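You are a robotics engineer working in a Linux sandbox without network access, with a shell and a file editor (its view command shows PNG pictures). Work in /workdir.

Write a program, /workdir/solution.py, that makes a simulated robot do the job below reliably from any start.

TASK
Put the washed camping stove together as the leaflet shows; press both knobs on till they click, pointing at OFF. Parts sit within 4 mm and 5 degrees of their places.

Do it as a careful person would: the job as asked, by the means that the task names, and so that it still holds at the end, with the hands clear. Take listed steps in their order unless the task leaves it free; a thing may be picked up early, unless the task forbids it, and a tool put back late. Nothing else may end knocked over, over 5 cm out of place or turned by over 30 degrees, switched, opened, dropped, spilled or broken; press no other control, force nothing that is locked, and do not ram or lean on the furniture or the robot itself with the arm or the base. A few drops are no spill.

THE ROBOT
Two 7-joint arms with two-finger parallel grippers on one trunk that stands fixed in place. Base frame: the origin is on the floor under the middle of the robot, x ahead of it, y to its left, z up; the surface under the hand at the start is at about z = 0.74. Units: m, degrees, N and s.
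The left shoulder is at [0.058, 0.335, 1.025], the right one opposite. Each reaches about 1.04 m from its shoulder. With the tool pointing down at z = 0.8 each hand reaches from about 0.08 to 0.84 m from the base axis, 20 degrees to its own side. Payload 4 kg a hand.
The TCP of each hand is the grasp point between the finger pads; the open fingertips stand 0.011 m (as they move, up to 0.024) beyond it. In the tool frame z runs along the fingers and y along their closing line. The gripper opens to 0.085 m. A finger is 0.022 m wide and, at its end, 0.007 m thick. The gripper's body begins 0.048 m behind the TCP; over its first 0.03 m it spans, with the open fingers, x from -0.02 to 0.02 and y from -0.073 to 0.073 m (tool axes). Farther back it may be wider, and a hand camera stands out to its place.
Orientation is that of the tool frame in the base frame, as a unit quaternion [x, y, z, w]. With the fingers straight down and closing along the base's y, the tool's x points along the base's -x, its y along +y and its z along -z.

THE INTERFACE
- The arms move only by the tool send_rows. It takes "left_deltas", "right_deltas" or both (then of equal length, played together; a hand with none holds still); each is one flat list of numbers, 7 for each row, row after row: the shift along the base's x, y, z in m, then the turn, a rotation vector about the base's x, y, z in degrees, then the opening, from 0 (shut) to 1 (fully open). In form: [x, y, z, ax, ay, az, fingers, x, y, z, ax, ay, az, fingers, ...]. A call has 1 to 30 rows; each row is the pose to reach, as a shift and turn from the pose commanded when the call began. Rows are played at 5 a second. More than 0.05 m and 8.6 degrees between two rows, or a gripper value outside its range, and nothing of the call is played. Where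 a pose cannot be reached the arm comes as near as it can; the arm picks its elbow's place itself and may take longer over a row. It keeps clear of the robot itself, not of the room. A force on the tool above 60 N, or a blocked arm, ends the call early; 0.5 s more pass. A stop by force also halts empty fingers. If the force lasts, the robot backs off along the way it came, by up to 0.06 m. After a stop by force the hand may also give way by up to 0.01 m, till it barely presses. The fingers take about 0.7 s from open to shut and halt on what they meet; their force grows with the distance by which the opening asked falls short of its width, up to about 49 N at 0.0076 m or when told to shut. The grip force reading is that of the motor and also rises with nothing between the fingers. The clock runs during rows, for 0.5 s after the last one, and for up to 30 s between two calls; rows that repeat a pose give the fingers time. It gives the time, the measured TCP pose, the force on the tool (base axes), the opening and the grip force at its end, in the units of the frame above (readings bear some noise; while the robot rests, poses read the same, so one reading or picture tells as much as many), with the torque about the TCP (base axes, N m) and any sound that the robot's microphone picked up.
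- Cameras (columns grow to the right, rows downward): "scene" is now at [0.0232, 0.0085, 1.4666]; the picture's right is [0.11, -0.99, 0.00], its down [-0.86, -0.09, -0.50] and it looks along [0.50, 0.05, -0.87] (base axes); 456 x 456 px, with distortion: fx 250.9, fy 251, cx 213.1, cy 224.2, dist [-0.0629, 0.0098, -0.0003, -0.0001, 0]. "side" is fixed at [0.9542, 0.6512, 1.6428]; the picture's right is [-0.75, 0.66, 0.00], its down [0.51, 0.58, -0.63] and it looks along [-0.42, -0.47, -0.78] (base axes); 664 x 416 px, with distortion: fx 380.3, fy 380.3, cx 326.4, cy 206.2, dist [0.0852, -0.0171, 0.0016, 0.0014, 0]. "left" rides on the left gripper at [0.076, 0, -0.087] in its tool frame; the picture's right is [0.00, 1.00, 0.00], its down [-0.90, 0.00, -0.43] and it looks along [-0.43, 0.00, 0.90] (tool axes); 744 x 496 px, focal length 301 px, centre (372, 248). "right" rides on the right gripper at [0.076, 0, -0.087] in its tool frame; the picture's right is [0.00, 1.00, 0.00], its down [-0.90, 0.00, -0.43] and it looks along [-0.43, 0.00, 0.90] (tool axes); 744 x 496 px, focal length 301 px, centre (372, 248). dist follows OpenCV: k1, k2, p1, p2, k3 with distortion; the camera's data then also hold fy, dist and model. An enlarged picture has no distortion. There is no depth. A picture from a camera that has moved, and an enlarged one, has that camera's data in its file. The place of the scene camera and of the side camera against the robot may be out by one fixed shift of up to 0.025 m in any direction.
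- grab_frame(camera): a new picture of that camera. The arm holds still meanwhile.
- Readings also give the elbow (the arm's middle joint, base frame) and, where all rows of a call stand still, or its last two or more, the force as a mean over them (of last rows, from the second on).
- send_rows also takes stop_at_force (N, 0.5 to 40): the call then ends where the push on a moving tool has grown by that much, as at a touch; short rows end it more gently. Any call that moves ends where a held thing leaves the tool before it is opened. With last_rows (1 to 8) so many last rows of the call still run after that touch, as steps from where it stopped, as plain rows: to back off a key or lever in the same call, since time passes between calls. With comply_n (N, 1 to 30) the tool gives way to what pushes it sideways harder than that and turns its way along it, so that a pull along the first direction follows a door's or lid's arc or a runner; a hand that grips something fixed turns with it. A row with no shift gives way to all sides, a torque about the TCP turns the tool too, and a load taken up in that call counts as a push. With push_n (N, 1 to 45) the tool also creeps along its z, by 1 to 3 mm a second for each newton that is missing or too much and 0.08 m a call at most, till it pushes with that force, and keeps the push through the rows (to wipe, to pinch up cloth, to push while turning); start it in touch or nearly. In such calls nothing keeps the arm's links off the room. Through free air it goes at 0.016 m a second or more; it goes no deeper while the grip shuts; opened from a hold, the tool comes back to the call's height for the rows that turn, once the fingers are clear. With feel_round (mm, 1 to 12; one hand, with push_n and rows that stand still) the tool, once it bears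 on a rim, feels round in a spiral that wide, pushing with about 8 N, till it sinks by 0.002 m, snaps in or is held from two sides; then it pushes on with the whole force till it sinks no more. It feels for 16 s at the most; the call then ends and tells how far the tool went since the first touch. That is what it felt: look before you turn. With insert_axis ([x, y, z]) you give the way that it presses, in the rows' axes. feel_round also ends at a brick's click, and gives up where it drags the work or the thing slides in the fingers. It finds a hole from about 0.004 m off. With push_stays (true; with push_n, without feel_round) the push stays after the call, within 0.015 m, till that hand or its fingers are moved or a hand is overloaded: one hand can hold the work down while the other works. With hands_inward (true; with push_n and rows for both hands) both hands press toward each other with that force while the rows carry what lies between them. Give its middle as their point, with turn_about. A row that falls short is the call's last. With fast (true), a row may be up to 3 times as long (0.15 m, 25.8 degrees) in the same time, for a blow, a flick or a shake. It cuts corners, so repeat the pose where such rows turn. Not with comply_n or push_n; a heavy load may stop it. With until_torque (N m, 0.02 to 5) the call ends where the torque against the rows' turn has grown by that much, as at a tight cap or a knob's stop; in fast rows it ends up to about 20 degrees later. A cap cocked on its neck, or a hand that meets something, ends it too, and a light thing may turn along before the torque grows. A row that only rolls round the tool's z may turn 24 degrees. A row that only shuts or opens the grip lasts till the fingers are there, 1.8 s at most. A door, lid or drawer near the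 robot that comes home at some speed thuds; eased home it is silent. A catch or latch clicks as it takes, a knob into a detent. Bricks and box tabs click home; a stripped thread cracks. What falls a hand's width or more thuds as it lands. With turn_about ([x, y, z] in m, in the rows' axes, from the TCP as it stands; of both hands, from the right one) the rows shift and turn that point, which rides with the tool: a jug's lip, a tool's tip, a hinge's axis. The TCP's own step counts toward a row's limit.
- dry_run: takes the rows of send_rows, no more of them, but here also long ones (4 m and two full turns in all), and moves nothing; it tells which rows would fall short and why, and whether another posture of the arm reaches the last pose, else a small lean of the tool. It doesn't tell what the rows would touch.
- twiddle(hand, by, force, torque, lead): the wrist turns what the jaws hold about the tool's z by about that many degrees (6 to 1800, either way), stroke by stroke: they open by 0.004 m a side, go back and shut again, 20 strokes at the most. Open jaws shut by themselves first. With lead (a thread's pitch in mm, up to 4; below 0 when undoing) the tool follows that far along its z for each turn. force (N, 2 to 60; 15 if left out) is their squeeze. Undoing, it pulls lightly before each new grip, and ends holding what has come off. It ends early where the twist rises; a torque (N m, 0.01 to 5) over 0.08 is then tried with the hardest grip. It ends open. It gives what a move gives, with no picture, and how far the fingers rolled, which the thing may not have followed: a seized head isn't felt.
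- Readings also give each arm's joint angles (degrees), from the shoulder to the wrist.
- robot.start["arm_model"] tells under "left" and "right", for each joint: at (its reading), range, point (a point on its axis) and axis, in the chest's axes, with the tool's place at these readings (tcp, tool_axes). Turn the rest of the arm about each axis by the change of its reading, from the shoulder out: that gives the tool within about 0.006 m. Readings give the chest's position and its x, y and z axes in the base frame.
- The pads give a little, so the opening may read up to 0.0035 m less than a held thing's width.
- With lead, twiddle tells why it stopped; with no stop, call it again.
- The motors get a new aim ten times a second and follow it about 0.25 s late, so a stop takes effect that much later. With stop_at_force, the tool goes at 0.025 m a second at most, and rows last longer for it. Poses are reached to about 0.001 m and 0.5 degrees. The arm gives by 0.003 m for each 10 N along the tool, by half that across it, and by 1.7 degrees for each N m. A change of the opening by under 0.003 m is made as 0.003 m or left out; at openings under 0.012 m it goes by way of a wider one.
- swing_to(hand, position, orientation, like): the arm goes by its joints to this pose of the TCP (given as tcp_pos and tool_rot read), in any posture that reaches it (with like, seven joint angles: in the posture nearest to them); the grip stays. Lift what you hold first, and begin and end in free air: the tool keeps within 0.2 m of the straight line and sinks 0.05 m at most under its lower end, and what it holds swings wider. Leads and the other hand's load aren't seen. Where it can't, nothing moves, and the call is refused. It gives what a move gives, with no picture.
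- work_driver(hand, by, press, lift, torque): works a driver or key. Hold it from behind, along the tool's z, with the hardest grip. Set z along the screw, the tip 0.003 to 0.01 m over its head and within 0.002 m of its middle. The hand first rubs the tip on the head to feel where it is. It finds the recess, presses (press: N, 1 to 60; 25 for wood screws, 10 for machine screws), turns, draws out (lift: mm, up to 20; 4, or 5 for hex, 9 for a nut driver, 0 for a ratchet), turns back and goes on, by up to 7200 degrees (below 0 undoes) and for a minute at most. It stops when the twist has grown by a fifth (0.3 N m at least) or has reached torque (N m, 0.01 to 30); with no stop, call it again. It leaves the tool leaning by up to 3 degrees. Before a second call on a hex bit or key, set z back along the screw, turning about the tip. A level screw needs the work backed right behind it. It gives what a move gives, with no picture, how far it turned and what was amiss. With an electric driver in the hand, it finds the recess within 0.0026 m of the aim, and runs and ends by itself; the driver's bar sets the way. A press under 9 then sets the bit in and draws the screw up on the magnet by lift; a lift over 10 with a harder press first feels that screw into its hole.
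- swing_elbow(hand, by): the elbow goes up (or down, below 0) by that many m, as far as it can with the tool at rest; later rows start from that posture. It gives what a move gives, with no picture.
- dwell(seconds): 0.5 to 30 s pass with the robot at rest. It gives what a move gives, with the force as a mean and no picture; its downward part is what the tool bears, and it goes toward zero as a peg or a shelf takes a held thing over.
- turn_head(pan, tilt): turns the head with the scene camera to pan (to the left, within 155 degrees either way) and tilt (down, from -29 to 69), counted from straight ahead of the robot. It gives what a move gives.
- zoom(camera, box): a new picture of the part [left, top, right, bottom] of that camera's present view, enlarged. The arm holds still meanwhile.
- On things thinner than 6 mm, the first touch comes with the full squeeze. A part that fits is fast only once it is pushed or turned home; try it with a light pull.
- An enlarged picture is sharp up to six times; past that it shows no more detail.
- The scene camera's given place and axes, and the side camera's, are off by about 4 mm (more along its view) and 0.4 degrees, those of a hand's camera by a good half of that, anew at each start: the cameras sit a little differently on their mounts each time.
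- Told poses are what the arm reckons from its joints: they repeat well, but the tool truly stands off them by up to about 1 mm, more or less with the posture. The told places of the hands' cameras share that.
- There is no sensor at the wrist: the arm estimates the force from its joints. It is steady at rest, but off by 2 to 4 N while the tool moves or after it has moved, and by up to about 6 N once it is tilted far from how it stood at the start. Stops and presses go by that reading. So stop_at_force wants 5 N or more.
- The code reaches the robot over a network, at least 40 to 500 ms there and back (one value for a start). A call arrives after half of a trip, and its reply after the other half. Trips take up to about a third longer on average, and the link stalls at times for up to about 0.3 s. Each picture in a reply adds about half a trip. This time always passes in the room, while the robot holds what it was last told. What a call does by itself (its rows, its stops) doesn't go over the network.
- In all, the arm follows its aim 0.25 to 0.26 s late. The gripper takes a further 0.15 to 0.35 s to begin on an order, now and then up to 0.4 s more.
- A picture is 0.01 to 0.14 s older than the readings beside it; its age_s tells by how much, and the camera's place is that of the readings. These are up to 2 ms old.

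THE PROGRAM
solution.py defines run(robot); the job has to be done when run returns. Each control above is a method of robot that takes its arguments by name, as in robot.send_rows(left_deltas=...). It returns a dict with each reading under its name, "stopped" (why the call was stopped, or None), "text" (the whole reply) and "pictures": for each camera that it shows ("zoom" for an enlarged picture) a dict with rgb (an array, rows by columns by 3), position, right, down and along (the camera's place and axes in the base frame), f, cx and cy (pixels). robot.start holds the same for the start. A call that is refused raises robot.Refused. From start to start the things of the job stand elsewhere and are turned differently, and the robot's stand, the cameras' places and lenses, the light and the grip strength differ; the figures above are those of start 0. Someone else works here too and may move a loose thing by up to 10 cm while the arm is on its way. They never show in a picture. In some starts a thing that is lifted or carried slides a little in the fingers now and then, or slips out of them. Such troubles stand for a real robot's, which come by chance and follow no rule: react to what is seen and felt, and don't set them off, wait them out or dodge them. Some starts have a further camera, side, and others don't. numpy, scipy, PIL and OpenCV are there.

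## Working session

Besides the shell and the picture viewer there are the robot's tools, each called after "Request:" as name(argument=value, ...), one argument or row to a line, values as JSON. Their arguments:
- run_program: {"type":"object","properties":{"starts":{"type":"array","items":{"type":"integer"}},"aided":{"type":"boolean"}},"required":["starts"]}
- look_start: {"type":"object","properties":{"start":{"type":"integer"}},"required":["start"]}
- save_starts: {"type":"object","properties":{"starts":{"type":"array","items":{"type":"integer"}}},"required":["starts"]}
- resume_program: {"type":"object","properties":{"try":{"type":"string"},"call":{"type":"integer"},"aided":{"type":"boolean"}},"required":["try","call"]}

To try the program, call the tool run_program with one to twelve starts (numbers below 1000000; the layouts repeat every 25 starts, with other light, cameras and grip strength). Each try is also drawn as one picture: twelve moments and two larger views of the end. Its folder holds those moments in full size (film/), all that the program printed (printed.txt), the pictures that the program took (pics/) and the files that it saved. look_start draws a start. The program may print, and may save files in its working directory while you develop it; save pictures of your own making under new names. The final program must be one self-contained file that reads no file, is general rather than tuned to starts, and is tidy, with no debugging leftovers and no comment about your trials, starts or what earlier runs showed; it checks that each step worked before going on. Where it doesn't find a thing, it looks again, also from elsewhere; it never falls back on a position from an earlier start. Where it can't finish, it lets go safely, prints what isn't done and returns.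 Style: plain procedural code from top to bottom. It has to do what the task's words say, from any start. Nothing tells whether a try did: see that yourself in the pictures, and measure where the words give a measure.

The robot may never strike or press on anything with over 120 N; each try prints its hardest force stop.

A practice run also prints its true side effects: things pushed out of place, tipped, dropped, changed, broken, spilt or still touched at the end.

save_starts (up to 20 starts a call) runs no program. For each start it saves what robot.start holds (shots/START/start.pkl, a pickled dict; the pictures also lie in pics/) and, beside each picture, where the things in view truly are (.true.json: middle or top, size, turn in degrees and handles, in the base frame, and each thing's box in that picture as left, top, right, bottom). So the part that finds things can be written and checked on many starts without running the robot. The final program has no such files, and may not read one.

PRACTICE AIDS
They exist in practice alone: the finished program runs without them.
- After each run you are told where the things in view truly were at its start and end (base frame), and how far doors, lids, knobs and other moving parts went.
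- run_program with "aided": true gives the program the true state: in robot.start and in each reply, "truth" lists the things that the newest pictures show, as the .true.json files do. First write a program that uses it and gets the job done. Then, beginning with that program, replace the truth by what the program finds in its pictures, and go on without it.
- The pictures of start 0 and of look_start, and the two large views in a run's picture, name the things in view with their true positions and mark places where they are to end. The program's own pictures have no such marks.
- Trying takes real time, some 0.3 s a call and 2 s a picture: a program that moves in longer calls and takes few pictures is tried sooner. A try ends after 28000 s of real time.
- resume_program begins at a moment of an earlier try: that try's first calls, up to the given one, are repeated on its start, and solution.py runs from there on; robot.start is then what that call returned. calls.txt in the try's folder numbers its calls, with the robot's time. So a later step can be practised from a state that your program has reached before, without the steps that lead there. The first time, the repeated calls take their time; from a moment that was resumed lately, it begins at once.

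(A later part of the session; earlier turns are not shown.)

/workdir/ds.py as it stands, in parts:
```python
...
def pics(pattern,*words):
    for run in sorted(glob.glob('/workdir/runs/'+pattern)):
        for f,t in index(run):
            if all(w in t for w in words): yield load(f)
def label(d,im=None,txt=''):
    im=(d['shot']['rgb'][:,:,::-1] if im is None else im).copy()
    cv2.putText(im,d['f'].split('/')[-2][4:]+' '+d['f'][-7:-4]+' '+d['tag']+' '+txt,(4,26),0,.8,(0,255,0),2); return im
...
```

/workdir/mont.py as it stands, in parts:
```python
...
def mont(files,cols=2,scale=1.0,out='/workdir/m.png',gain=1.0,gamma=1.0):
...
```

```bash
cd /workdir/src; cat c_motion.py d_pic.py e_plan.py
```

```text
# ---------------------------------------------------------------- moving

def tool_pose(hand):
    pose = shift(*np.multiply(world.reading[hand + "_tcp_pos"], 1000))
    pose[:3, :3] = Rotation.from_quat(world.reading[hand + "_tool_rot"]).as_matrix()
    return pose


def grip_width(hand):
    return world.reading[hand + "_grip_width"] * 1000


def push_on(hand):
    return world.reading[hand + "_force"][2]


def play(paths, **options):
    """Send the rows that lead each hand through its list of poses."""
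    for hand, poses in paths.items():
        start, numbers = tool_pose(hand), []
        for pose in poses:
            rotation = Rotation.from_matrix(pose[:3, :3] @ start[:3, :3].T).as_rotvec(degrees=True)
            numbers += [*(place_of(pose) - place_of(start)) / 1000, *rotation, world.opening[hand] / FULL_OPENING]
        options[hand + "_deltas"] = [float(number) for number in numbers]
    world.reading = world.robot.send_rows(**options)
    return world.reading["stopped"]


def way_to(hand, goals, pace):
    """Poses from here through the goals, one for each row; the wrist turns the way that its last joint allows."""
    start, poses = tool_pose(hand), []
    sense = world.wrist_sense[hand]
    likely = bearing(hand, place_of(start)) + sense * world.reading[hand + "_joint angles"][6]
    first = likely + wrap(heading_of(start) - likely)
    for goal in goals:
        ahead = bearing(hand, place_of(goal) - WRIST_TO_TCP * goal[:3, 2])
        last = ahead + wrap(heading_of(goal) - ahead)
        own = (turn("z", -first) @ start)[:3, :3]
        change = Rotation.from_matrix((turn("z", -last) @ goal)[:3, :3] @ own.T).as_rotvec(degrees=True)
        step = place_of(goal) - place_of(start)
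        count = max(np.linalg.norm(step) / pace, np.hypot(np.linalg.norm(change), last - first) / 6.5)
        count = int(np.ceil(1.2 * count - 0.2)) if count > 1 else 1
        for t in np.arange(1, count + 1) / count:
            t -= 0.2 * np.sin(2 * np.pi * t) / (2 * np.pi)
            pose = frame(place_of(start) + t * step, first + t * (last - first))
            pose[:3, :3] = pose[:3, :3] @ Rotation.from_rotvec(t * change, degrees=True).as_matrix() @ own
            poses.append(pose)
        start, first = goal, last
    return poses + poses[-1:]


def travel(goals, pace=38.0):
    """Take the hands through their goals in free air."""
    ways = {hand: way_to(hand, goals[hand], pace) for hand in goals}
    for first in range(0, max(len(way) for way in ways.values()), 24):
        parts = {hand: way[first:first + 24] or way[-1:] for hand, way in ways.items()}
        length = max(len(part) for part in parts.values())
        stopped = play({hand: part + part[-1:] * (length - len(part)) for hand, part in parts.items()})
        if stopped:
            raise Trouble(stopped)
        for hand, part in parts.items():
            if np.linalg.norm(place_of(tool_pose(hand)) - place_of(part[-1])) > 8:
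                raise Trouble(f"the {hand} arm fell short of its goal")


def move(hand, *goals, pace=38.0):
    travel({hand: goals}, pace)


def settle(hand, goal, within):
    """Go the last bit to the goal."""
    for _ in range(3):
        if gap_between(tool_pose(hand), goal) < within:
            return
        move(hand, goal)


def feel_down(hand, depth, force, pace=4.0):
    """Sink by so much, or till something is met; tells whether it was."""
    start = tool_pose(hand)
    count = int(np.clip(np.ceil(depth / pace), 1, 30))
    poses = [shift(z=-depth * (row + 1) / count) @ start for row in range(count)]
    return bool(play({hand: poses}, stop_at_force=force))


def set_grip(hand, opening):
    world.opening[hand] = min(opening, FULL_OPENING)
    play({hand: [tool_pose(hand)] * 3})


def cruising_height():
    """The height at which fingertips and carried parts clear everything on the table."""
    return world.table + (132 if any(part.done and part.kind.height > 50 for part in world.parts) else 105)


def raised(pose, low_point, height):
    """The pose moved straight up or down till the given height of its lowest point has become the other."""
    return shift(z=height - low_point) @ pose


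def rise(hand, below=30.0):
    """Straight up, till what hangs so far below the TCP is at cruising height."""
    pose = tool_pose(hand)
    missing = cruising_height() + below - pose[2, 3]
    if missing < 1:
        return
    # After a push the arm's aim lies lower than the hand, so the first try may end short.
    for _ in range(2):
        goal = raised(pose, 0, missing)
        if goal[2, 3] - tool_pose(hand)[2, 3] > 2:
            stopped = play({hand: way_to(hand, [goal], 25.0)})
            if stopped:
                raise Trouble(stopped)


def cross_to(hand, goal, pace=38.0):
    """Over the table to the goal, passing in front of the leaflet."""
    start, goals = tool_pose(hand), []
    limit = world.stove[0, 3] + 20
    if abs(start[1, 3] - goal[1, 3]) > 60:
        if start[0, 3] > limit + 30:
            goals.append(shift(x=limit - start[0, 3]) @ start)
        if goal[0, 3] > limit + 30:
            goals.append(shift(x=limit - goal[0, 3]) @ goal)
    move(hand, *goals, goal, pace=pace)


def rest_pose(hand):
    return frame((330, 560 * SIDE[hand], 1050), 35 * SIDE[hand]) @ stance(0)


def park(hand):
    if gap_between(tool_pose(hand), rest_pose(hand)) > 20:
        rise(hand, 60)
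        cross_to(hand, rest_pose(hand))


def make_room_for(hand):
    park("left" if hand == "right" else "right")


# ---------------------------------------------------------------- pictures

def take_picture(hand, spot=None, radius=0.0):
    """The hand camera's whole view, or an enlarged one of so much round a spot."""
    if spot is None:
        shot = world.robot.grab_frame(camera=hand)["pictures"][hand]
    else:
        local = (apply(np.linalg.inv(tool_pose(hand)), spot[None])[0] - CAMERA_PLACE) @ CAMERA_AXES
        size = np.array(CAMERA_SIZE)
        half = size / size[1] * np.clip(CAMERA_FOCUS * radius / local[2], 42, size[1] / 2 - 1)
        middle = np.clip(size / 2 + CAMERA_FOCUS * local[:2] / local[2], half, size - half)
        shot = world.robot.zoom(camera=hand, box=[int(v) for v in (*middle - half, *middle + half)])["pictures"]["zoom"]
    return prepare(shot, hand, tool_pose(hand), grip_width(hand))


def prepare(shot, hand, tool, opening):
    return Record(shot=shot,hand=hand,tool=tool,opening=opening)


# ---------------------------------------------------------------- choosing a grasp

def gripper_points(opening):
    """Points on the outside of the hand, in the tool frame."""
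    half, tip = opening / 2, tip_length(opening)
    layers = [(tip, 11, half + 7.5), (tip - 7, 11, half + 10), (tip - 12, 11, half + 14), (tip - 24, 11, half + 14),
              (tip - 36, 15, half + 18), (tip - 46, 19, half + 36), (-45, 20, max(half + 36, 55)),
              (-70, 20, 66 + half / 4), (-97, 20, 66 + half / 4), (-125, 39, 39), (-190, 46, 46), (-260, 46, 46)]
    points = [(x * a, y * side, z) for z, x, y in layers for a in (-1, 0, 1) for side in (-1, 1)]
    points += [(x, half * side, tip) for x in (-11, 11) for side in (-1, 1)]
    points += [(x, y, z) for x, z in ((66, -95), (103, -100), (103, -128), (-57, -96), (-57, -136)) for y in (-19, 19)]
    points += [(90, y, z) for z in (-150, -195) for y in (-46, 0, 46)]
    return np.array(points, float)


def obstacles(handled, spot):
    """Upright boxes with round corners, as (pose, half length, half width, corner radius, top).

    The handled part is left out, and so is all that it is meant to sit on at the given spot.
    """
    deck = world.stove[2, 3]
    boxes = [(world.stove @ shift(-23), 106, 195, 0, deck)]
    for side in (1, -1):
        boxes += [(world.stove @ shift(CHANNEL_X, CHANNEL_Y * side), 82, 7, 0, deck + 24),
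                  (world.stove @ shift(0, JET_Y * side), 0, 0, 10, deck + 18),
                  (world.stove @ shift(SPINDLE_X, SPINDLE_Y * side), 0, 0, 3, deck + 14)]
    boxes[1:] = [box for box in boxes[1:] if gap_between(box[0], spot) > 6]
    for part in world.parts:
        if part is not handled and part.pose is not None and gap_between(part.pose, spot) > 6:
            top = part.pose[2, 3] + part.kind.height
            if part.kind is SHIELD:
                boxes.append((part.pose, 75, 5, 0, top))
            else:
                boxes.append((part.pose, 0, 0, part.kind.radius, top))
    boxes += [(stand, 84, 18, 0, world.table + 30) for stand in world.stands]
    return boxes


def leaflet_zone():
    """Boxes that fill the room behind the stove where the leaflet leans; it does not reach where a part stands."""
    edges = {1: 320.0, -1: 320.0}
    for part in world.parts:
        if part.pose is not None:
            x, y, _ = place_of(np.linalg.inv(world.stove) @ part.pose)
            if x + part.kind.radius > 190:
                side = 1 if y > 0 else -1
                edges[side] = min(edges[side], abs(y) - part.kind.radius - 15)
    middle, width = (edges[1] - edges[-1]) / 2, (edges[1] + edges[-1]) / 2
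    return [(world.stove @ shift(250 + 17 * step, middle), 100, width, 0, world.table + 35 * (step + 1))
            for step in range(8)]


def room_to(box, points):
    """For each set of points, the least distance to the box; below zero inside it."""
    pose, length, width, radius, top = box
    flat = np.abs((points[..., :2] - pose[:2, 3]) @ turn("z", yaw_of(pose))[:2, :2]) - (length, width)
    beside = np.linalg.norm(np.maximum(flat, 0), axis=-1) + np.minimum(flat.max(axis=-1), 0) - radius
    return np.maximum(beside, 2.5 * (points[..., 2] - top)).min(axis=-1)


def crowding(tools, opening, boxes):
    """A cost for each tool pose that grows as the hand comes close to anything."""
    points = apply(tools, gripper_points(opening))
    rooms = np.array([room_to(box, points) for box in boxes])
    cost = np.where(rooms < 1, np.inf, (np.maximum(10 - rooms, 0) / 3) ** 2).sum(axis=0)
    return cost + (np.maximum(10 - np.min([room_to(box, points) for box in leaflet_zone()], axis=0), 0) / 5) ** 2


def strain(hand, tools):
    """A cost for each tool pose that grows toward the limits of the arm."""
    wrist = place_of(tools) - WRIST_TO_TCP * tools[:, :3, 2]
    offset = wrist - SHOULDER[hand]
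    span = np.linalg.norm(offset, axis=1)
    ahead = bearing(hand, wrist)
    twist = np.abs(wrap(heading_of(tools) - ahead))
    knee = np.arccos(np.clip((FOREARM ** 2 + span ** 2 - UPPER_ARM ** 2) / (2 * FOREARM * span), -1, 1))
    slope = np.arcsin(offset[:, 2] / span) - knee
    forearm = np.c_[np.cos(slope) * cos(ahead), np.cos(slope) * sin(ahead), np.sin(slope)]
    bend = np.degrees(np.arccos(np.clip(np.sum(forearm * tools[:, :3, 2], axis=1), -1, 1)))
    across = np.maximum(-SIDE[hand] * ahead - 30, 0)
    cost = (twist / 80) ** 2 + (np.maximum(span - 670, 0) / 25) ** 2 + (across / 20) ** 2
    return np.where((span < 718) & (span > 310) & (twist < 140) & (bend < 105), cost, np.inf)


def grasp_of(kind, hold, lean):
    """The tool's pose in the frame of the part that it holds."""
    x, y, z, roll = hold
    return shift(x, y, z) @ stance(lean, roll) @ shift(8 * sin(lean), 0, -tip_length(kind.width))


def plan(part, goal):
    """The cheapest way to take the part and put it down at the goal, or None."""
    kind, best = part.kind, None
    angles = np.arange(0, 360, 10)
    spins = np.array([turn("z", angle) for angle in angles])
    fitting = ((angles[:, None] - angles) % kind.symmetry == 0) & (angles[:, None] % kind.grip_step == 0)
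    ends = [frame(place_of(pose), yaw_of(pose)) for pose in (part.pose, goal)]
    nearby = [obstacles(part, end) for end in ends]
    for hold in kind.holds:
        for lean in range(0, 46, 5):
            if best and lean / 8 > best.cost:
                break
            grasp = grasp_of(kind, hold, lean)
            tools = [end @ spins @ grasp for end in ends]
            tight = [crowding(tools[i], kind.width + 2 * gap, nearby[i]) for i, gap in enumerate((kind.gap, 4))]
            for hand in HANDS:
                costs = [tight[i] + np.maximum(strain(hand, tools[i]), strain(hand, raised(
                    tools[i], ends[i][2, 3], cruising_height()))) for i in (0, 1)]
                total = np.where(fitting, costs[0][:, None] + costs[1], np.inf) + lean / 8 + (lean / 25) ** 4
                take, put = np.unravel_index(np.argmin(total), total.shape)
                if total[take, put] < (best.cost if best else np.inf):
                    best = Record(cost=total[take, put], hand=hand, lean=lean, grasp=grasp,
                                  take=yaw_of(ends[0]) + angles[take], put=yaw_of(ends[1]) + angles[put])
    return best
```

```bash
cd /workdir; cat src/f_stub.py src/z_log.py; cat ds.py; cat geo.py; cat mont.py
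```

```text
TN={'knob':'stove knob'}
def true_of(kind,near,within=1e9):
    T=world.truth
    c=[t for t in T if t['name']==TN.get(kind.name,kind.name)]
    c=[t for t in c if np.linalg.norm(np.array(t['centre'][:2])*1e3-place_of(near)[:2])<within]
    if not c: return None,None
    t=min(c,key=lambda t:np.linalg.norm(np.array(t['centre'][:2])*1e3-place_of(near)[:2]))
    return frame(np.array(t['centre'])*1e3-[0,0,kind.height/2],t['yaw']+(45 if kind is PAN else 90)),t
def survey():
    L=layout(world.robot); s=np.array(L['stove'])*1000; world.stove=frame((s[0]+16,s[1],798))
    for n,c,y in L['things']:
        k=[k for k in KINDS if TN.get(k.name,k.name)==n][0]
        world.parts.append(Record(kind=k,pose=frame((c[0]*1000,c[1]*1000,744 if k is SHIELD else 740),y+(45 if k is PAN else 90)),done=False))
        if k is SHIELD: world.stands.append(world.parts[-1].pose)
    for h in HANDS: world.opening[h]=0
    for x,lean in ((500,12),(620,18),(740,28)):
        travel({h:[frame((x,290*SIDE[h],1160))@stance(lean)@shift(*-CAMERA_PLACE)] for h in HANDS})
        for h in HANDS: world.tag='survey'; take_picture(h)
    for h in HANDS:
        make_room_for(h)
        for off in (-60,0,60):
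            spot=place_of(world.stove@shift(-20,20*SIDE[h],5))
            view(h,spot,240,off); world.tag='calib'; take_picture(h,spot,150)
def view(hand,spot,height,twist=0):
    ahead=bearing(hand,spot); tools=[];costs=[]
    for lean in range(0,46,5):
        for back in range(0,300,20):
            for aside in range(-120,121,30):
                eye=frame(spot,ahead)@shift(-back+60,aside,height)
                tool=eye@turn('z',twist)@stance(lean)@shift(*-CAMERA_PLACE)
                local=(apply(np.linalg.inv(tool),spot[None])[0]-CAMERA_PLACE)@CAMERA_AXES
                u=local[:2]/local[2]
                tools.append(tool); costs.append((np.hypot(back-60,aside)/height/.3)**2+(u[0]/.3)**2+((u[1]+.3)/.12)**2)
    costs=np.array(costs)+strain(hand,np.array(tools))
    rise(hand); move(hand,tools[np.argmin(costs)])
def fmt(t): return t and (t['centre'],t['yaw'],t['tilt'])
def fetch(part,goal):
    kind=part.kind
    for attempt in range(4):
        way=plan(part,goal)
        if way is None: raise Trouble('no plan')
        hand=way.hand; make_room_for(hand); rise(hand)
        world.opening[hand]=kind.width+2*kind.gap
        def tool(): return frame(place_of(part.pose),way.take)@way.grasp
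        cross_to(hand,raised(tool(),part.pose[2,3],cruising_height()))
        world.tag='cruise '+kind.name; take_picture(hand)
        p,t=true_of(kind,part.pose)
        if p is None: print('NOT SEEN',kind.name); world.tag='lost'; view(hand,place_of(part.pose),350); take_picture(hand); p,t=true_of(kind,part.pose)
        if gap_between(p,part.pose)>4 or attempt and gap_between(p,part.pose)>1:
            print('MOVED (cruise)',kind.name,place_of(part.pose).round(),fmt(t)); part.pose=p; continue
        up=kind.height-kind.holds[0][2]+15
        move(hand,shift(z=up)@tool())
        world.tag='low '+kind.name; take_picture(hand,place_of(part.pose@shift(z=kind.height/2)),kind.radius+25)
        p,t=true_of(kind,part.pose)
        if p is None or gap_between(p,part.pose)>4:
            print('MOVED (low)',kind.name,fmt(t)); part.pose=part.pose if p is None else p; continue
        if feel_down(hand,tool_pose(hand)[2,3]-tool()[2,3],10,5): print('TOUCH early',kind.name,tool_pose(hand)[2,3]-tool()[2,3])
        set_grip(hand,0)
        if abs(grip_width(hand)-kind.width)>2.5: print('BAD GRIP',kind.name,grip_width(hand)); set_grip(hand,kind.width+2*kind.gap); continue
        way.held=np.linalg.inv(tool_pose(hand))@frame(place_of(part.pose),way.take)
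        return way
    raise Trouble('fetch')
def inhand(way,kind,tag):
    now=tool_pose(way.hand)@way.held
    world.tag=tag+' '+kind.name; take_picture(way.hand,place_of(now@shift(z=kind.height/2)),kind.radius+18)
    p,t=true_of(kind,now)
    if p is None: print(tag,kind.name,'not seen'); return None
    d=np.linalg.inv(now)@p
    if np.linalg.norm(place_of(d))>1.6 or t['tilt']>1: print('  SLID',tag,kind.name,place_of(d).round(1),'tilt',t['tilt'],'w',grip_width(way.hand),'clock',world.reading['clock'])
    return p
def put(part,goal,way):
    kind,hand=part.kind,way.hand
    rise(hand,tool_pose(hand)[2,3]-part.pose[2,3])
    inhand(way,kind,'lifted')
    def tool(): return frame(place_of(goal),way.put)@np.linalg.inv(way.held)
    cross_to(hand,raised(frame(place_of(goal),way.put)@shift(-kind.back)@np.linalg.inv(way.held),goal[2,3],cruising_height()),30)
    world.tag='target '+kind.name; take_picture(hand,place_of(goal),40 if kind is KNOB else 90)
    p=inhand(way,kind,'hover')
    if p is not None:
        now=tool_pose(hand)@way.held
        if gap_between(now,p)>1.2: now[:3,3]=place_of(p); way.held=np.linalg.inv(tool_pose(hand))@now
    move(hand,raised(tool(),goal[2,3],cruising_height()),shift(z=kind.entry+5)@tool(),pace=25)
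    settle(hand,shift(z=kind.entry+5)@tool(),.4)
    feel_down(hand,kind.entry+12,8)
    print(kind.name,hand,way.lean,'dz',round(tool_pose(hand)[2,3]-tool()[2,3],1),'w',grip_width(hand))
    set_grip(hand,max(13,kind.width+8)); rise(hand)
    world.tag='after '+kind.name; take_picture(hand,place_of(goal),kind.radius+25)
    p,t=true_of(kind,goal)
    if p is None or np.linalg.norm(place_of(p)-place_of(goal))>2.5 or t['tilt']>1: print('  NOT SEATED',fmt(t))
    part.pose=goal; part.done=True
def seat(k,side):
    x,y={id(KNOB):(SPINDLE_X,SPINDLE_Y),id(SHIELD):(CHANNEL_X,CHANNEL_Y)}.get(id(k),(0,JET_Y))
    return world.stove@frame((x,y*side,k.seat),45 if k is PAN else 0)
KINDS=[DRIP,*BODIES,*FLAMES,*CAPS,PAN,KNOB,SHIELD]
STEPS=[(k,s) for pair in ([DRIP]*2,BODIES,FLAMES,CAPS,[PAN]*2,[KNOB]*2,[SHIELD]*2) for k,s in zip(pair,(1,-1))]
def run(robot):
    world.robot,world.reading=robot,robot.start
    world.table=740.; world.parts=[]; world.stands=[]
    world.opening={h:85. for h in HANDS}
    m=robot.start['arm_model']; world.wrist_sense={h:-np.sign(np.dot(m[h]['axis'][6],m[h]['tool_axes'][2])) for h in HANDS}
    survey()
    for k,s in STEPS:
        part=max((p for p in world.parts if p.kind is k and not p.done),key=lambda p:p.pose[1,3]*s)
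        for attempt in range(3):
            way=None
            try:
                way=fetch(part,seat(k,s)); put(part,seat(k,s),way); break
            except Trouble as e:
                print('TROUBLE',k.name,e,world.reading['clock'],[l for l in world.reading['text'].split('\n') if 'heard' in l])
                if way:
                    h=way.hand; print('  tcp',place_of(tool_pose(h)),'from',place_of(part.pose),'w',grip_width(h))
                    world.robot.dwell(seconds=1)
                    world.tag='dropped '+k.name; take_picture(h); p,t=true_of(k,tool_pose(h)); print('  now',fmt(t))
                    if p is None or t['tilt']>15: break
                    part.pose=p
                else: break
        part.done=True
    for h in HANDS: park(h)
import pickle as _pk, sys as _sys
_prepare=prepare; _n=[0]; _run=run
class _Spy:
    def __init__(s,r): s._r=r; s.start=r.start; s.Refused=r.Refused
    def __getattr__(s,k):
        def f(**kw):
            r=getattr(s._r,k)(**kw)
            if r.get('pictures'):
                T=r.get('truth'); world.truth=T['things'] if isinstance(T,dict) else T
            for l in r['text'].split('\n'):
                if 'heard' in l: print('   [%s at %s in %s]'%(l,r.get('clock'),_sys._getframe(2).f_code.co_name))
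            return r
        return f
def prepare(shot,hand,tool,opening):
    T=world.truth
    d={k:v for k,v in shot.items() if k!='rgb'}; d['png']=cv2.imencode('.png',shot['rgb'])[1]
    tag=getattr(world,'tag',None) or _sys._getframe(2).f_code.co_name
    _pk.dump(dict(shot=d,hand=hand,tool=tool,opening=opening,truth=T,tag=tag,clock=world.reading['clock']),open('pic%03d.pkl'%_n[0],'wb')); _n[0]+=1
    pic=_prepare(shot,hand,tool,opening); pic.truth=T; pic.n=_n[0]-1
    return pic
def run(robot):
    import io,contextlib
    with open('log.txt','w') as f, contextlib.redirect_stdout(f): _run(_Spy(robot))
import pickle,glob,cv2,numpy as np
from mont import mont
def load(f):
    d=pickle.load(open(f,'rb')); d['shot']['rgb']=cv2.imdecode(d['shot'].pop('png'),1); d['f']=f; return d
_idx={}
def index(run):
    if run not in _idx: _idx[run]=[(f,pickle.load(open(f,'rb'))['tag']) for f in sorted(glob.glob(run+'/pic*.pkl'))]
    return _idx[run]
def pics(pattern,*words):
    for run in sorted(glob.glob('/workdir/runs/'+pattern)):
        for f,t in index(run):
            if all(w in t for w in words): yield load(f)
def label(d,im=None,txt=''):
    im=(d['shot']['rgb'][:,:,::-1] if im is None else im).copy()
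    cv2.putText(im,d['f'].split('/')[-2][4:]+' '+d['f'][-7:-4]+' '+d['tag']+' '+txt,(4,26),0,.8,(0,255,0),2); return im
if __name__=='__main__':
    import sys
    L=list(pics(sys.argv[1],*sys.argv[4:])); n=int(sys.argv[2]); c=int(sys.argv[3])
    L=[L[i] for i in np.linspace(0,len(L)-1,min(n,len(L))).astype(int)]
    mont([label(d) for d in L],c,2/c,'/workdir/m.png',gamma=.8)
from truthlib import *
from scipy.optimize import least_squares
from scipy.spatial.transform import Rotation as Rot
from scipy.ndimage import map_coordinates
from mont import mont
np.set_printoptions(suppress=True,precision=4,linewidth=200)
CAL0=np.array([-0.00168,0.00106,-0.00607,-0.000235,-0.00108,-0.00595])
def fix(p,c):
    A=np.array([p['right'],p['down'],p['along']]).T
    q=dict(p); q['position']=p['position']+A@c[:3]; B=A@Rot.from_rotvec(c[3:]).as_matrix()
    q['right'],q['down'],q['along']=B.T; return q
def prep(p,s=1.0):
    L=cv2.GaussianBlur(np.log(p['rgb'].astype(np.float32)+25),(0,0),s)
    p['gx']=cv2.Sobel(L,-1,1,0,ksize=3)/8; p['gy']=cv2.Sobel(L,-1,0,1,ksize=3)/8; return p
def samp(im,uv): return cv2.remap(im,uv[...,0].astype(np.float32)-.5,uv[...,1].astype(np.float32)-.5,cv2.INTER_LINEAR)
def search(p,q,P,T,reach):
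    u=projd(q,P); t=projd(q,P+1e-4*T)-u; t/=np.linalg.norm(t,axis=1)[:,None]; n=np.c_[-t[:,1],t[:,0]]
    o=np.arange(-reach-1,reach+1.01,.5)
    uv=u[:,None]+o[None,:,None]*n[:,None]
    g=np.linalg.norm(samp(p['gx'],uv)*n[:,0,None,None]+samp(p['gy'],uv)*n[:,1,None,None],axis=2)
    pk=(g[:,1:-1]>=g[:,:-2])&(g[:,1:-1]>g[:,2:])
    sc=np.where(pk,np.minimum(g[:,1:-1],.08)*np.exp(-(o[1:-1]/reach)**2),0); k=sc.argmax(1)+1; i=np.arange(len(u))
    a,b,c=g[i,k-1],g[i,k],g[i,k+1]; d=o[k]+.25*(a-c)/np.minimum(a-2*b+c,-1e-9)
    w=np.clip((b-.012)/.04,0,1)*(sc.max(1)>0)
    return n,(u*n).sum(1)+np.clip(d,-reach-1,reach+1),w
def circ(c,r,z,n=72,a0=0,a1=360):
    a=np.radians(np.linspace(a0,a1,n,endpoint=False)); 
    return np.c_[c[0]+r*np.cos(a),c[1]+r*np.sin(a),np.full(n,z)],np.c_[-np.sin(a),np.cos(a),np.zeros(n)]
def seg(a,b,n=20):
    a=np.array(a,float);b=np.array(b,float); t=(np.arange(n)+.5)[:,None]/n
    return a+t*(b-a),np.tile((b-a)/np.linalg.norm(b-a),(n,1))
def cat(L): return np.vstack([l[0] for l in L]),np.vstack([l[1] for l in L])
def fit(pics,model,x0,reaches=(8,5,3,2,2),prior=None):
    x=np.array(x0,float)
    for reach in reaches:
        obs=[]
        for i,p in enumerate(pics):
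            q,P,T=model(x,i,p); obs.append(search(p,q,P,T,reach))
        def res(y):
            r=[]
            for i,p in enumerate(pics):
                q,P,T=model(y,i,p); n,t,w=obs[i]; r.append(w*((projd(q,P)*n).sum(1)-t))
            if prior is not None: r.append(prior(y))
            return np.concatenate(r)
        s=least_squares(res,x,loss='cauchy',f_scale=reach/4,x_scale=1e-3); x=s.x
    print('median abs res',np.median(np.abs(s.fun[s.fun!=0])))
    return x
def draw(pics,model,x,cols=2,scale=1.0,out='/workdir/m.png'):
    ims=[]
    for i,p in enumerate(pics):
        q,P,T=model(x,p.get('i',i),p); im=(255*(p['rgb'][:,:,::-1]/255.)**.7).astype(np.uint8).copy()
        for u in projd(q,P):
            if np.all(np.abs(u)<5000): cv2.circle(im,(int((u[0]-.5)*16),int((u[1]-.5)*16)),14,(255,0,255),-1,cv2.LINE_AA,4)
        ims.append(im)
    mont(ims,cols,scale,out)
def near(c,p,half=70):
    a=np.degrees(np.arctan2(*(p['position'][:2]-c[:2])[::-1])); return dict(a0=a-half,a1=a+half,n=28)
def far(c,p,half=70):
    a=180+np.degrees(np.arctan2(*(p['position'][:2]-c[:2])[::-1])); return dict(a0=a-half,a1=a+half,n=28)
#!/usr/bin/env python3
import sys,cv2,numpy as np,os
def mont(files,cols=2,scale=1.0,out='/workdir/m.png',gain=1.0,gamma=1.0):
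    ims=[]
    for f in files:
        im=cv2.imread(f) if isinstance(f,str) else f
        if im is None: print('missing',f); continue
        if im.ndim==2: im=cv2.cvtColor(im,cv2.COLOR_GRAY2BGR)
        im=cv2.resize(im,None,fx=scale,fy=scale,interpolation=cv2.INTER_AREA if scale<1 else cv2.INTER_CUBIC)
        if gamma!=1: im=(255*(im/255.)**gamma).astype(np.uint8)
        if isinstance(f,str): cv2.putText(im,os.path.basename(f)[:-4],(3,14),0,0.5,(0,255,0),1)
        ims.append(im)
    H=max(i.shape[0] for i in ims);W=max(i.shape[1] for i in ims)
    rows=(len(ims)+cols-1)//cols
    C=np.zeros((rows*H,cols*W,3),np.uint8)
    for k,i in enumerate(ims): C[k//cols*H:k//cols*H+i.shape[0],k%cols*W:k%cols*W+i.shape[1]]=i
    cv2.imwrite(out,C)
if __name__=='__main__':
    mont(sys.argv[4:],int(sys.argv[1]),float(sys.argv[2]),gamma=float(sys.argv[3]))
```

View /workdir/start0/pics/000_scene.png

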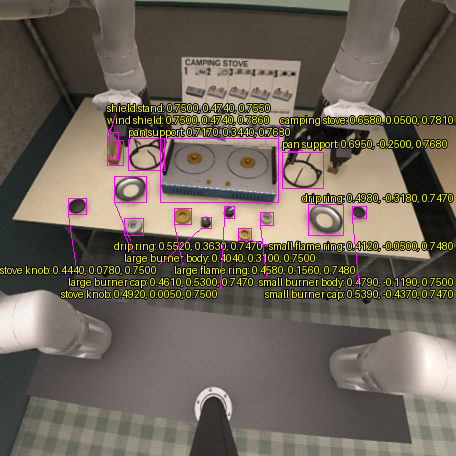

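```bash
cd /workdir; python3 ds.py '014_start3' 6 2 survey; ls runs/014_start3 | head -5; ls runs/014_start3 | wc -l; cat g3.py
```

```text
calls.txt
film
film.png
log.txt
pic000.pkl
103
from geo import *
import glob,sys,os
def brass(p):
    I=cv2.GaussianBlur(p['rgb'].astype(np.float32),(0,0),1.5)+10
    m=((I[...,0]-I[...,2])/I[...,0]>.42).astype(np.uint8)
    n,l,st,c=cv2.connectedComponentsWithStats(m); k=1+st[1:,4].argmax(); return c[k]+.5
out={}
for s in (0,1,15):
  for h in ('left','right'):
    C=np.array(stove(s)); pics=[];ks=[];vs=[]
    for i in range(4):
        for k in range(2):
            f=f'runs/008_start{s}/{h}_C{i}j{k}.png'
            if os.path.exists(f):
                p=loadpic(f); u=projd(p,[C[0]+.016,C[1]+.095*(1-2*k),.802])
                if abs(u[1]-248)<90 and abs(u[0]-372)<150: p['i']=len(pics);pics.append(prep(p));ks.append(1-2*k);vs.append(i)
    cen=[brass(p) for p in pics]
    def jet(x,k): return np.array([x[6]-k*x[10]*np.sin(x[9]),x[7]+k*x[10]*np.cos(x[9]),x[8]])
    x0=np.r_[np.zeros(6),C[0]+.016,C[1],.802,0,.095]
    r=least_squares(lambda x:np.r_[np.concatenate([(projd(fix(p,x[:6]),jet(x,k))-c)/3 for p,k,c in zip(pics,ks,cen)]),x[:6]/.004,(x[8]-.802)/.001,(x[10]-.095)/.0005],x0)
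    x0=np.r_[r.x,.0254,.008,.013,np.zeros(12)]
    def model(x,i,p):
        q=fix(p,x[:6]); q['position']=q['position']+x[14+3*vs[i]:17+3*vs[i]]; j=jet(x,ks[i])
        return (q,)+cat([circ(j,x[11],j[2]),circ(j,x[12],j[2]+x[13],48)])
    x=fit(pics,model,x0,(8,6,4,3,2,2),lambda y:y[14:]*1e3)
    print(s,h,len(pics),'cam',(x[:3]*1e3).round(2),np.degrees(x[3:6]).round(2),'mid',((x[6:8]-C[:2])*1e3).round(2),'z',x[8].round(4),'yaw',np.degrees(x[9]).round(2),(x[10:14]*1e3).round(2),'off',(x[14:]*1e3).round(1))
    out[s,h]=x
pickle.dump(out,open('cal.pkl','wb'))
draw(pics,model,x,3,.7)
```

View /workdir/m.png

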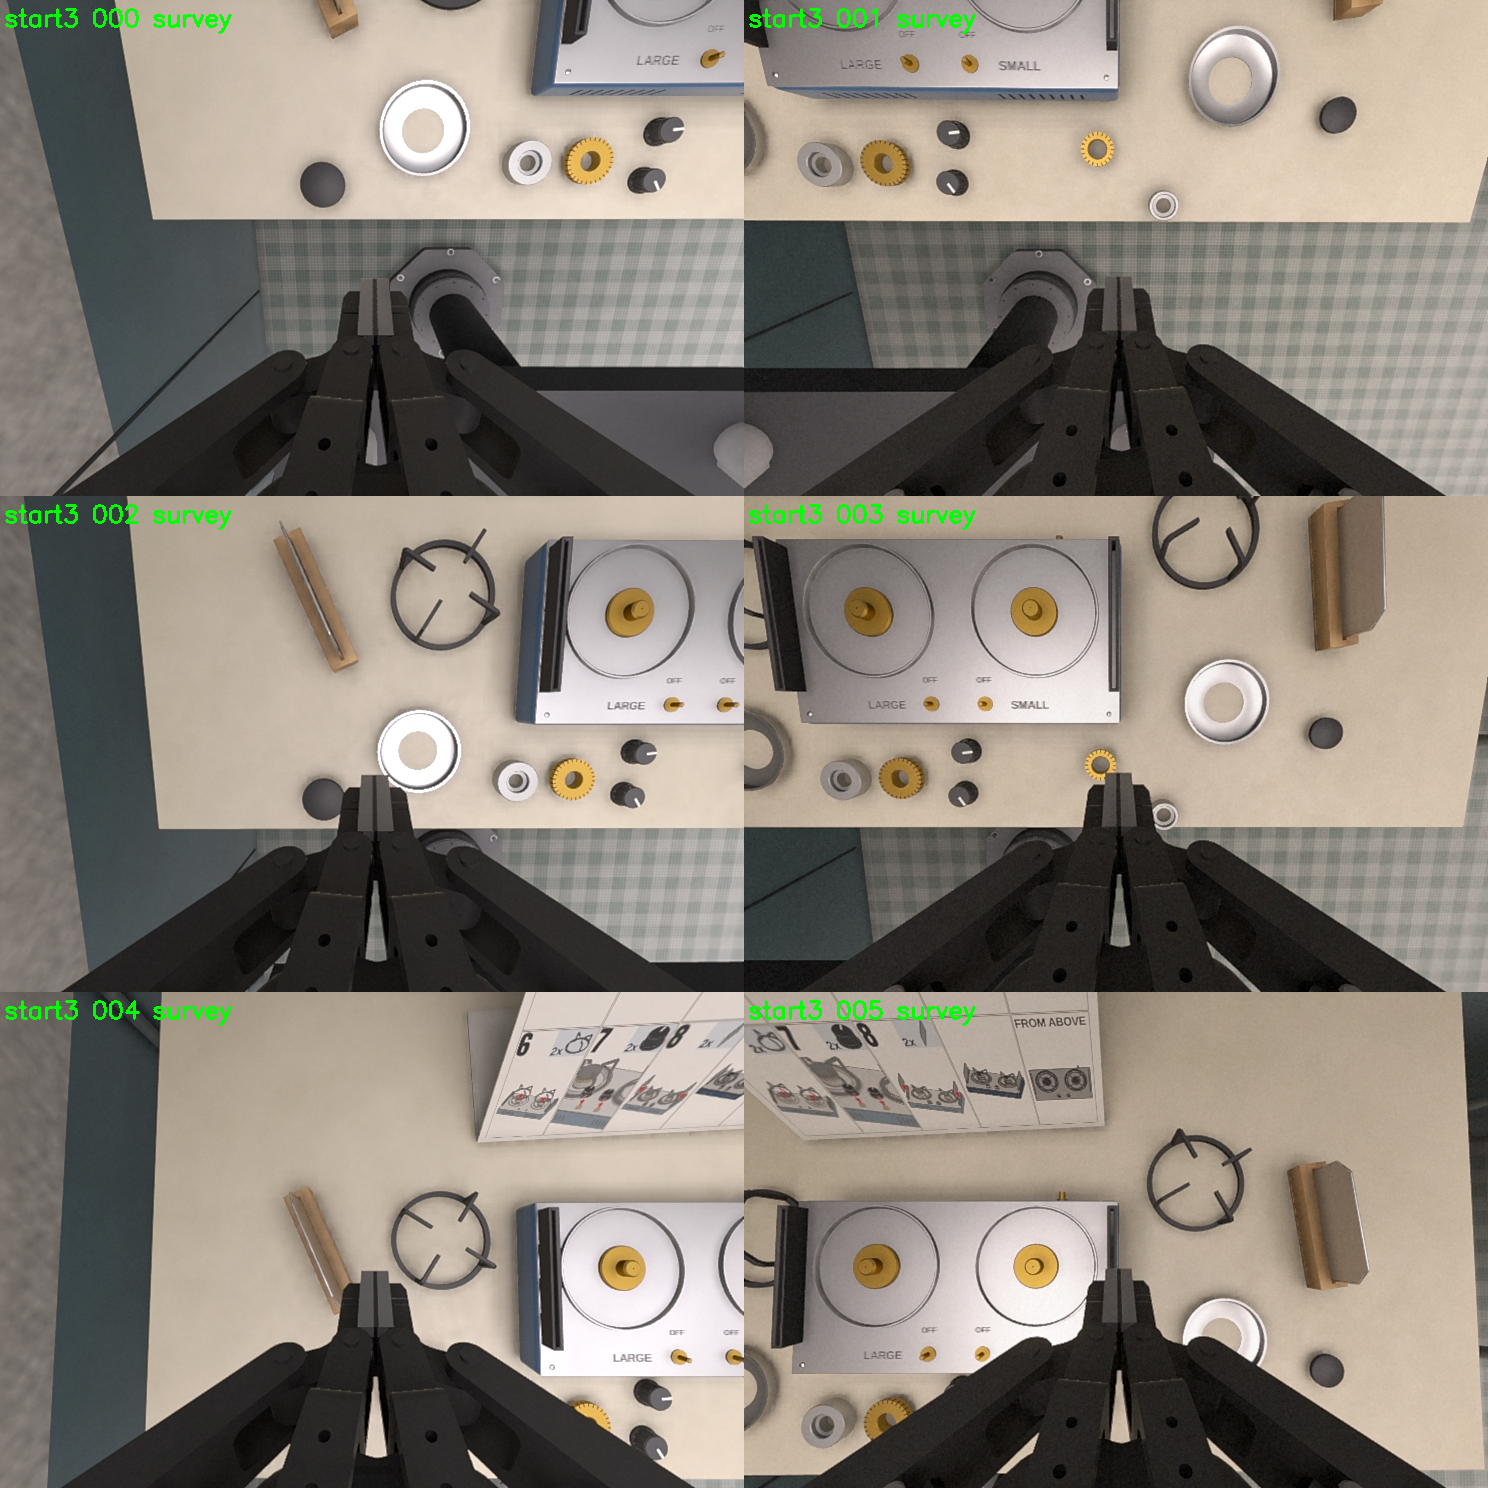

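```bash
cd /workdir; cat > /tmp/a.py <<'E'
import sys; sys.path.insert(0,'/workdir')
from ds import *
L=[]
for r,w in (('014_start5','cruise drip'),('014_start8','cruise large burner body'),('014_start10','cruise small flame'),('014_start12','cruise knob'),('014_start17','cruise large burner cap'),('014_start18','cruise wind')):
    d=next(pics(r,w)); L.append(label(d,txt='%.0f'%d['opening']))
mont(L,2,1,gamma=.7)
E
python3 /tmp/a.py; python3 - <<'E'
import sys; sys.path.insert(0,'/workdir')
from ds import *
d=next(pics('014_start5','survey'))
for t in d['truth']: print(t)
print({k:v for k,v in d['shot'].items() if k!='rgb'})
E
```

```text
{'name': 'drip ring', 'centre': [0.419, 0.391, 0.747], 'size': [0.112, 0.112, 0.014], 'yaw': 61.0, 'tilt': 0, 'foot_top_z': [0.74, 0.754]}
{'name': 'large burner body', 'centre': [0.472, 0.227, 0.75], 'size': [0.056, 0.056, 0.02], 'yaw': -105.0, 'tilt': 0, 'foot_top_z': [0.74, 0.76]}
{'name': 'large flame ring', 'centre': [0.434, 0.061, 0.748], 'size': [0.058, 0.058, 0.016], 'yaw': -85.0, 'tilt': 0, 'foot_top_z': [0.74, 0.756]}
{'name': 'large burner cap', 'centre': [0.57, 0.517, 0.747], 'size': [0.06, 0.06, 0.015], 'yaw': -42.0, 'tilt': 0, 'foot_top_z': [0.74, 0.755]}
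{'name': 'pan support', 'centre': [0.659, 0.252, 0.768], 'size': [0.136, 0.136, 0.056], 'yaw': -111.0, 'tilt': 0, 'foot_top_z': [0.74, 0.796]}
{'name': 'wind shield', 'centre': [0.642, 0.395, 0.786], 'size': [0.003, 0.15, 0.085], 'yaw': -90.0, 'tilt': 0, 'foot_top_z': [0.744, 0.829]}
{'name': 'drip ring', 'centre': [0.452, -0.347, 0.747], 'size': [0.112, 0.112, 0.014], 'yaw': -64.0, 'tilt': 0, 'foot_top_z': [0.74, 0.754]}
{'name': 'small burner body', 'centre': [0.506, -0.596, 0.75], 'size': [0.04, 0.04, 0.02], 'yaw': 152.0, 'tilt': 0, 'foot_top_z': [0.74, 0.76]}
{'name': 'small flame ring', 'centre': [0.4, -0.148, 0.748], 'size': [0.042, 0.042, 0.016], 'yaw': -94.0, 'tilt': 0, 'foot_top_z': [0.74, 0.756]}
{'name': 'small burner cap', 'centre': [0.717, -0.564, 0.747], 'size': [0.044, 0.044, 0.015], 'yaw': -9.0, 'tilt': 0, 'foot_top_z': [0.74, 0.755]}
{'name': 'pan support', 'centre': [0.645, -0.35, 0.768], 'size': [0.136, 0.136, 0.056], 'yaw': -70.0, 'tilt': 0, 'foot_top_z': [0.74, 0.796]}
{'name': 'wind shield', 'centre': [0.582, -0.476, 0.786], 'size': [0.003, 0.15, 0.085], 'yaw': -88.0, 'tilt': 0, 'foot_top_z': [0.744, 0.829]}
{'name': 'stove knob', 'centre': [0.396, -0.019, 0.75], 'size': [0.032, 0.032, 0.021], 'yaw': 29.0, 'tilt': 0, 'foot_top_z': [0.74, 0.761]}
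{'name': 'stove knob', 'centre': [0.432, -0.08, 0.75], 'size': [0.032, 0.032, 0.021], 'yaw': -34.0, 'tilt': 0, 'foot_top_z': [0.74, 0.761]}
{'name': 'shield stand', 'centre': [0.642, 0.395, 0.755], 'size': [0.036, 0.168, 0.03], 'yaw': -90.0, 'tilt': 0, 'foot_top_z': [0.74, 0.77]}
{'name': 'shield stand', 'centre': [0.582, -0.476, 0.755], 'size': [0.036, 0.168, 0.03], 'yaw': -88.0, 'tilt': 0, 'foot_top_z': [0.74, 0.77]}
{'position': array([0.4997, 0.2891, 1.1593]), 'right': array([-2.e-03, -1.e+00, -4.e-04]), 'down': array([-0.9725,  0.0018,  0.2327]), 'along': array([-2.327e-01,  9.000e-04, -9.725e-01]), 'f': 300.9, 'cx': 372.0, 'cy': 248.0, 'age_s': 0.023}
```

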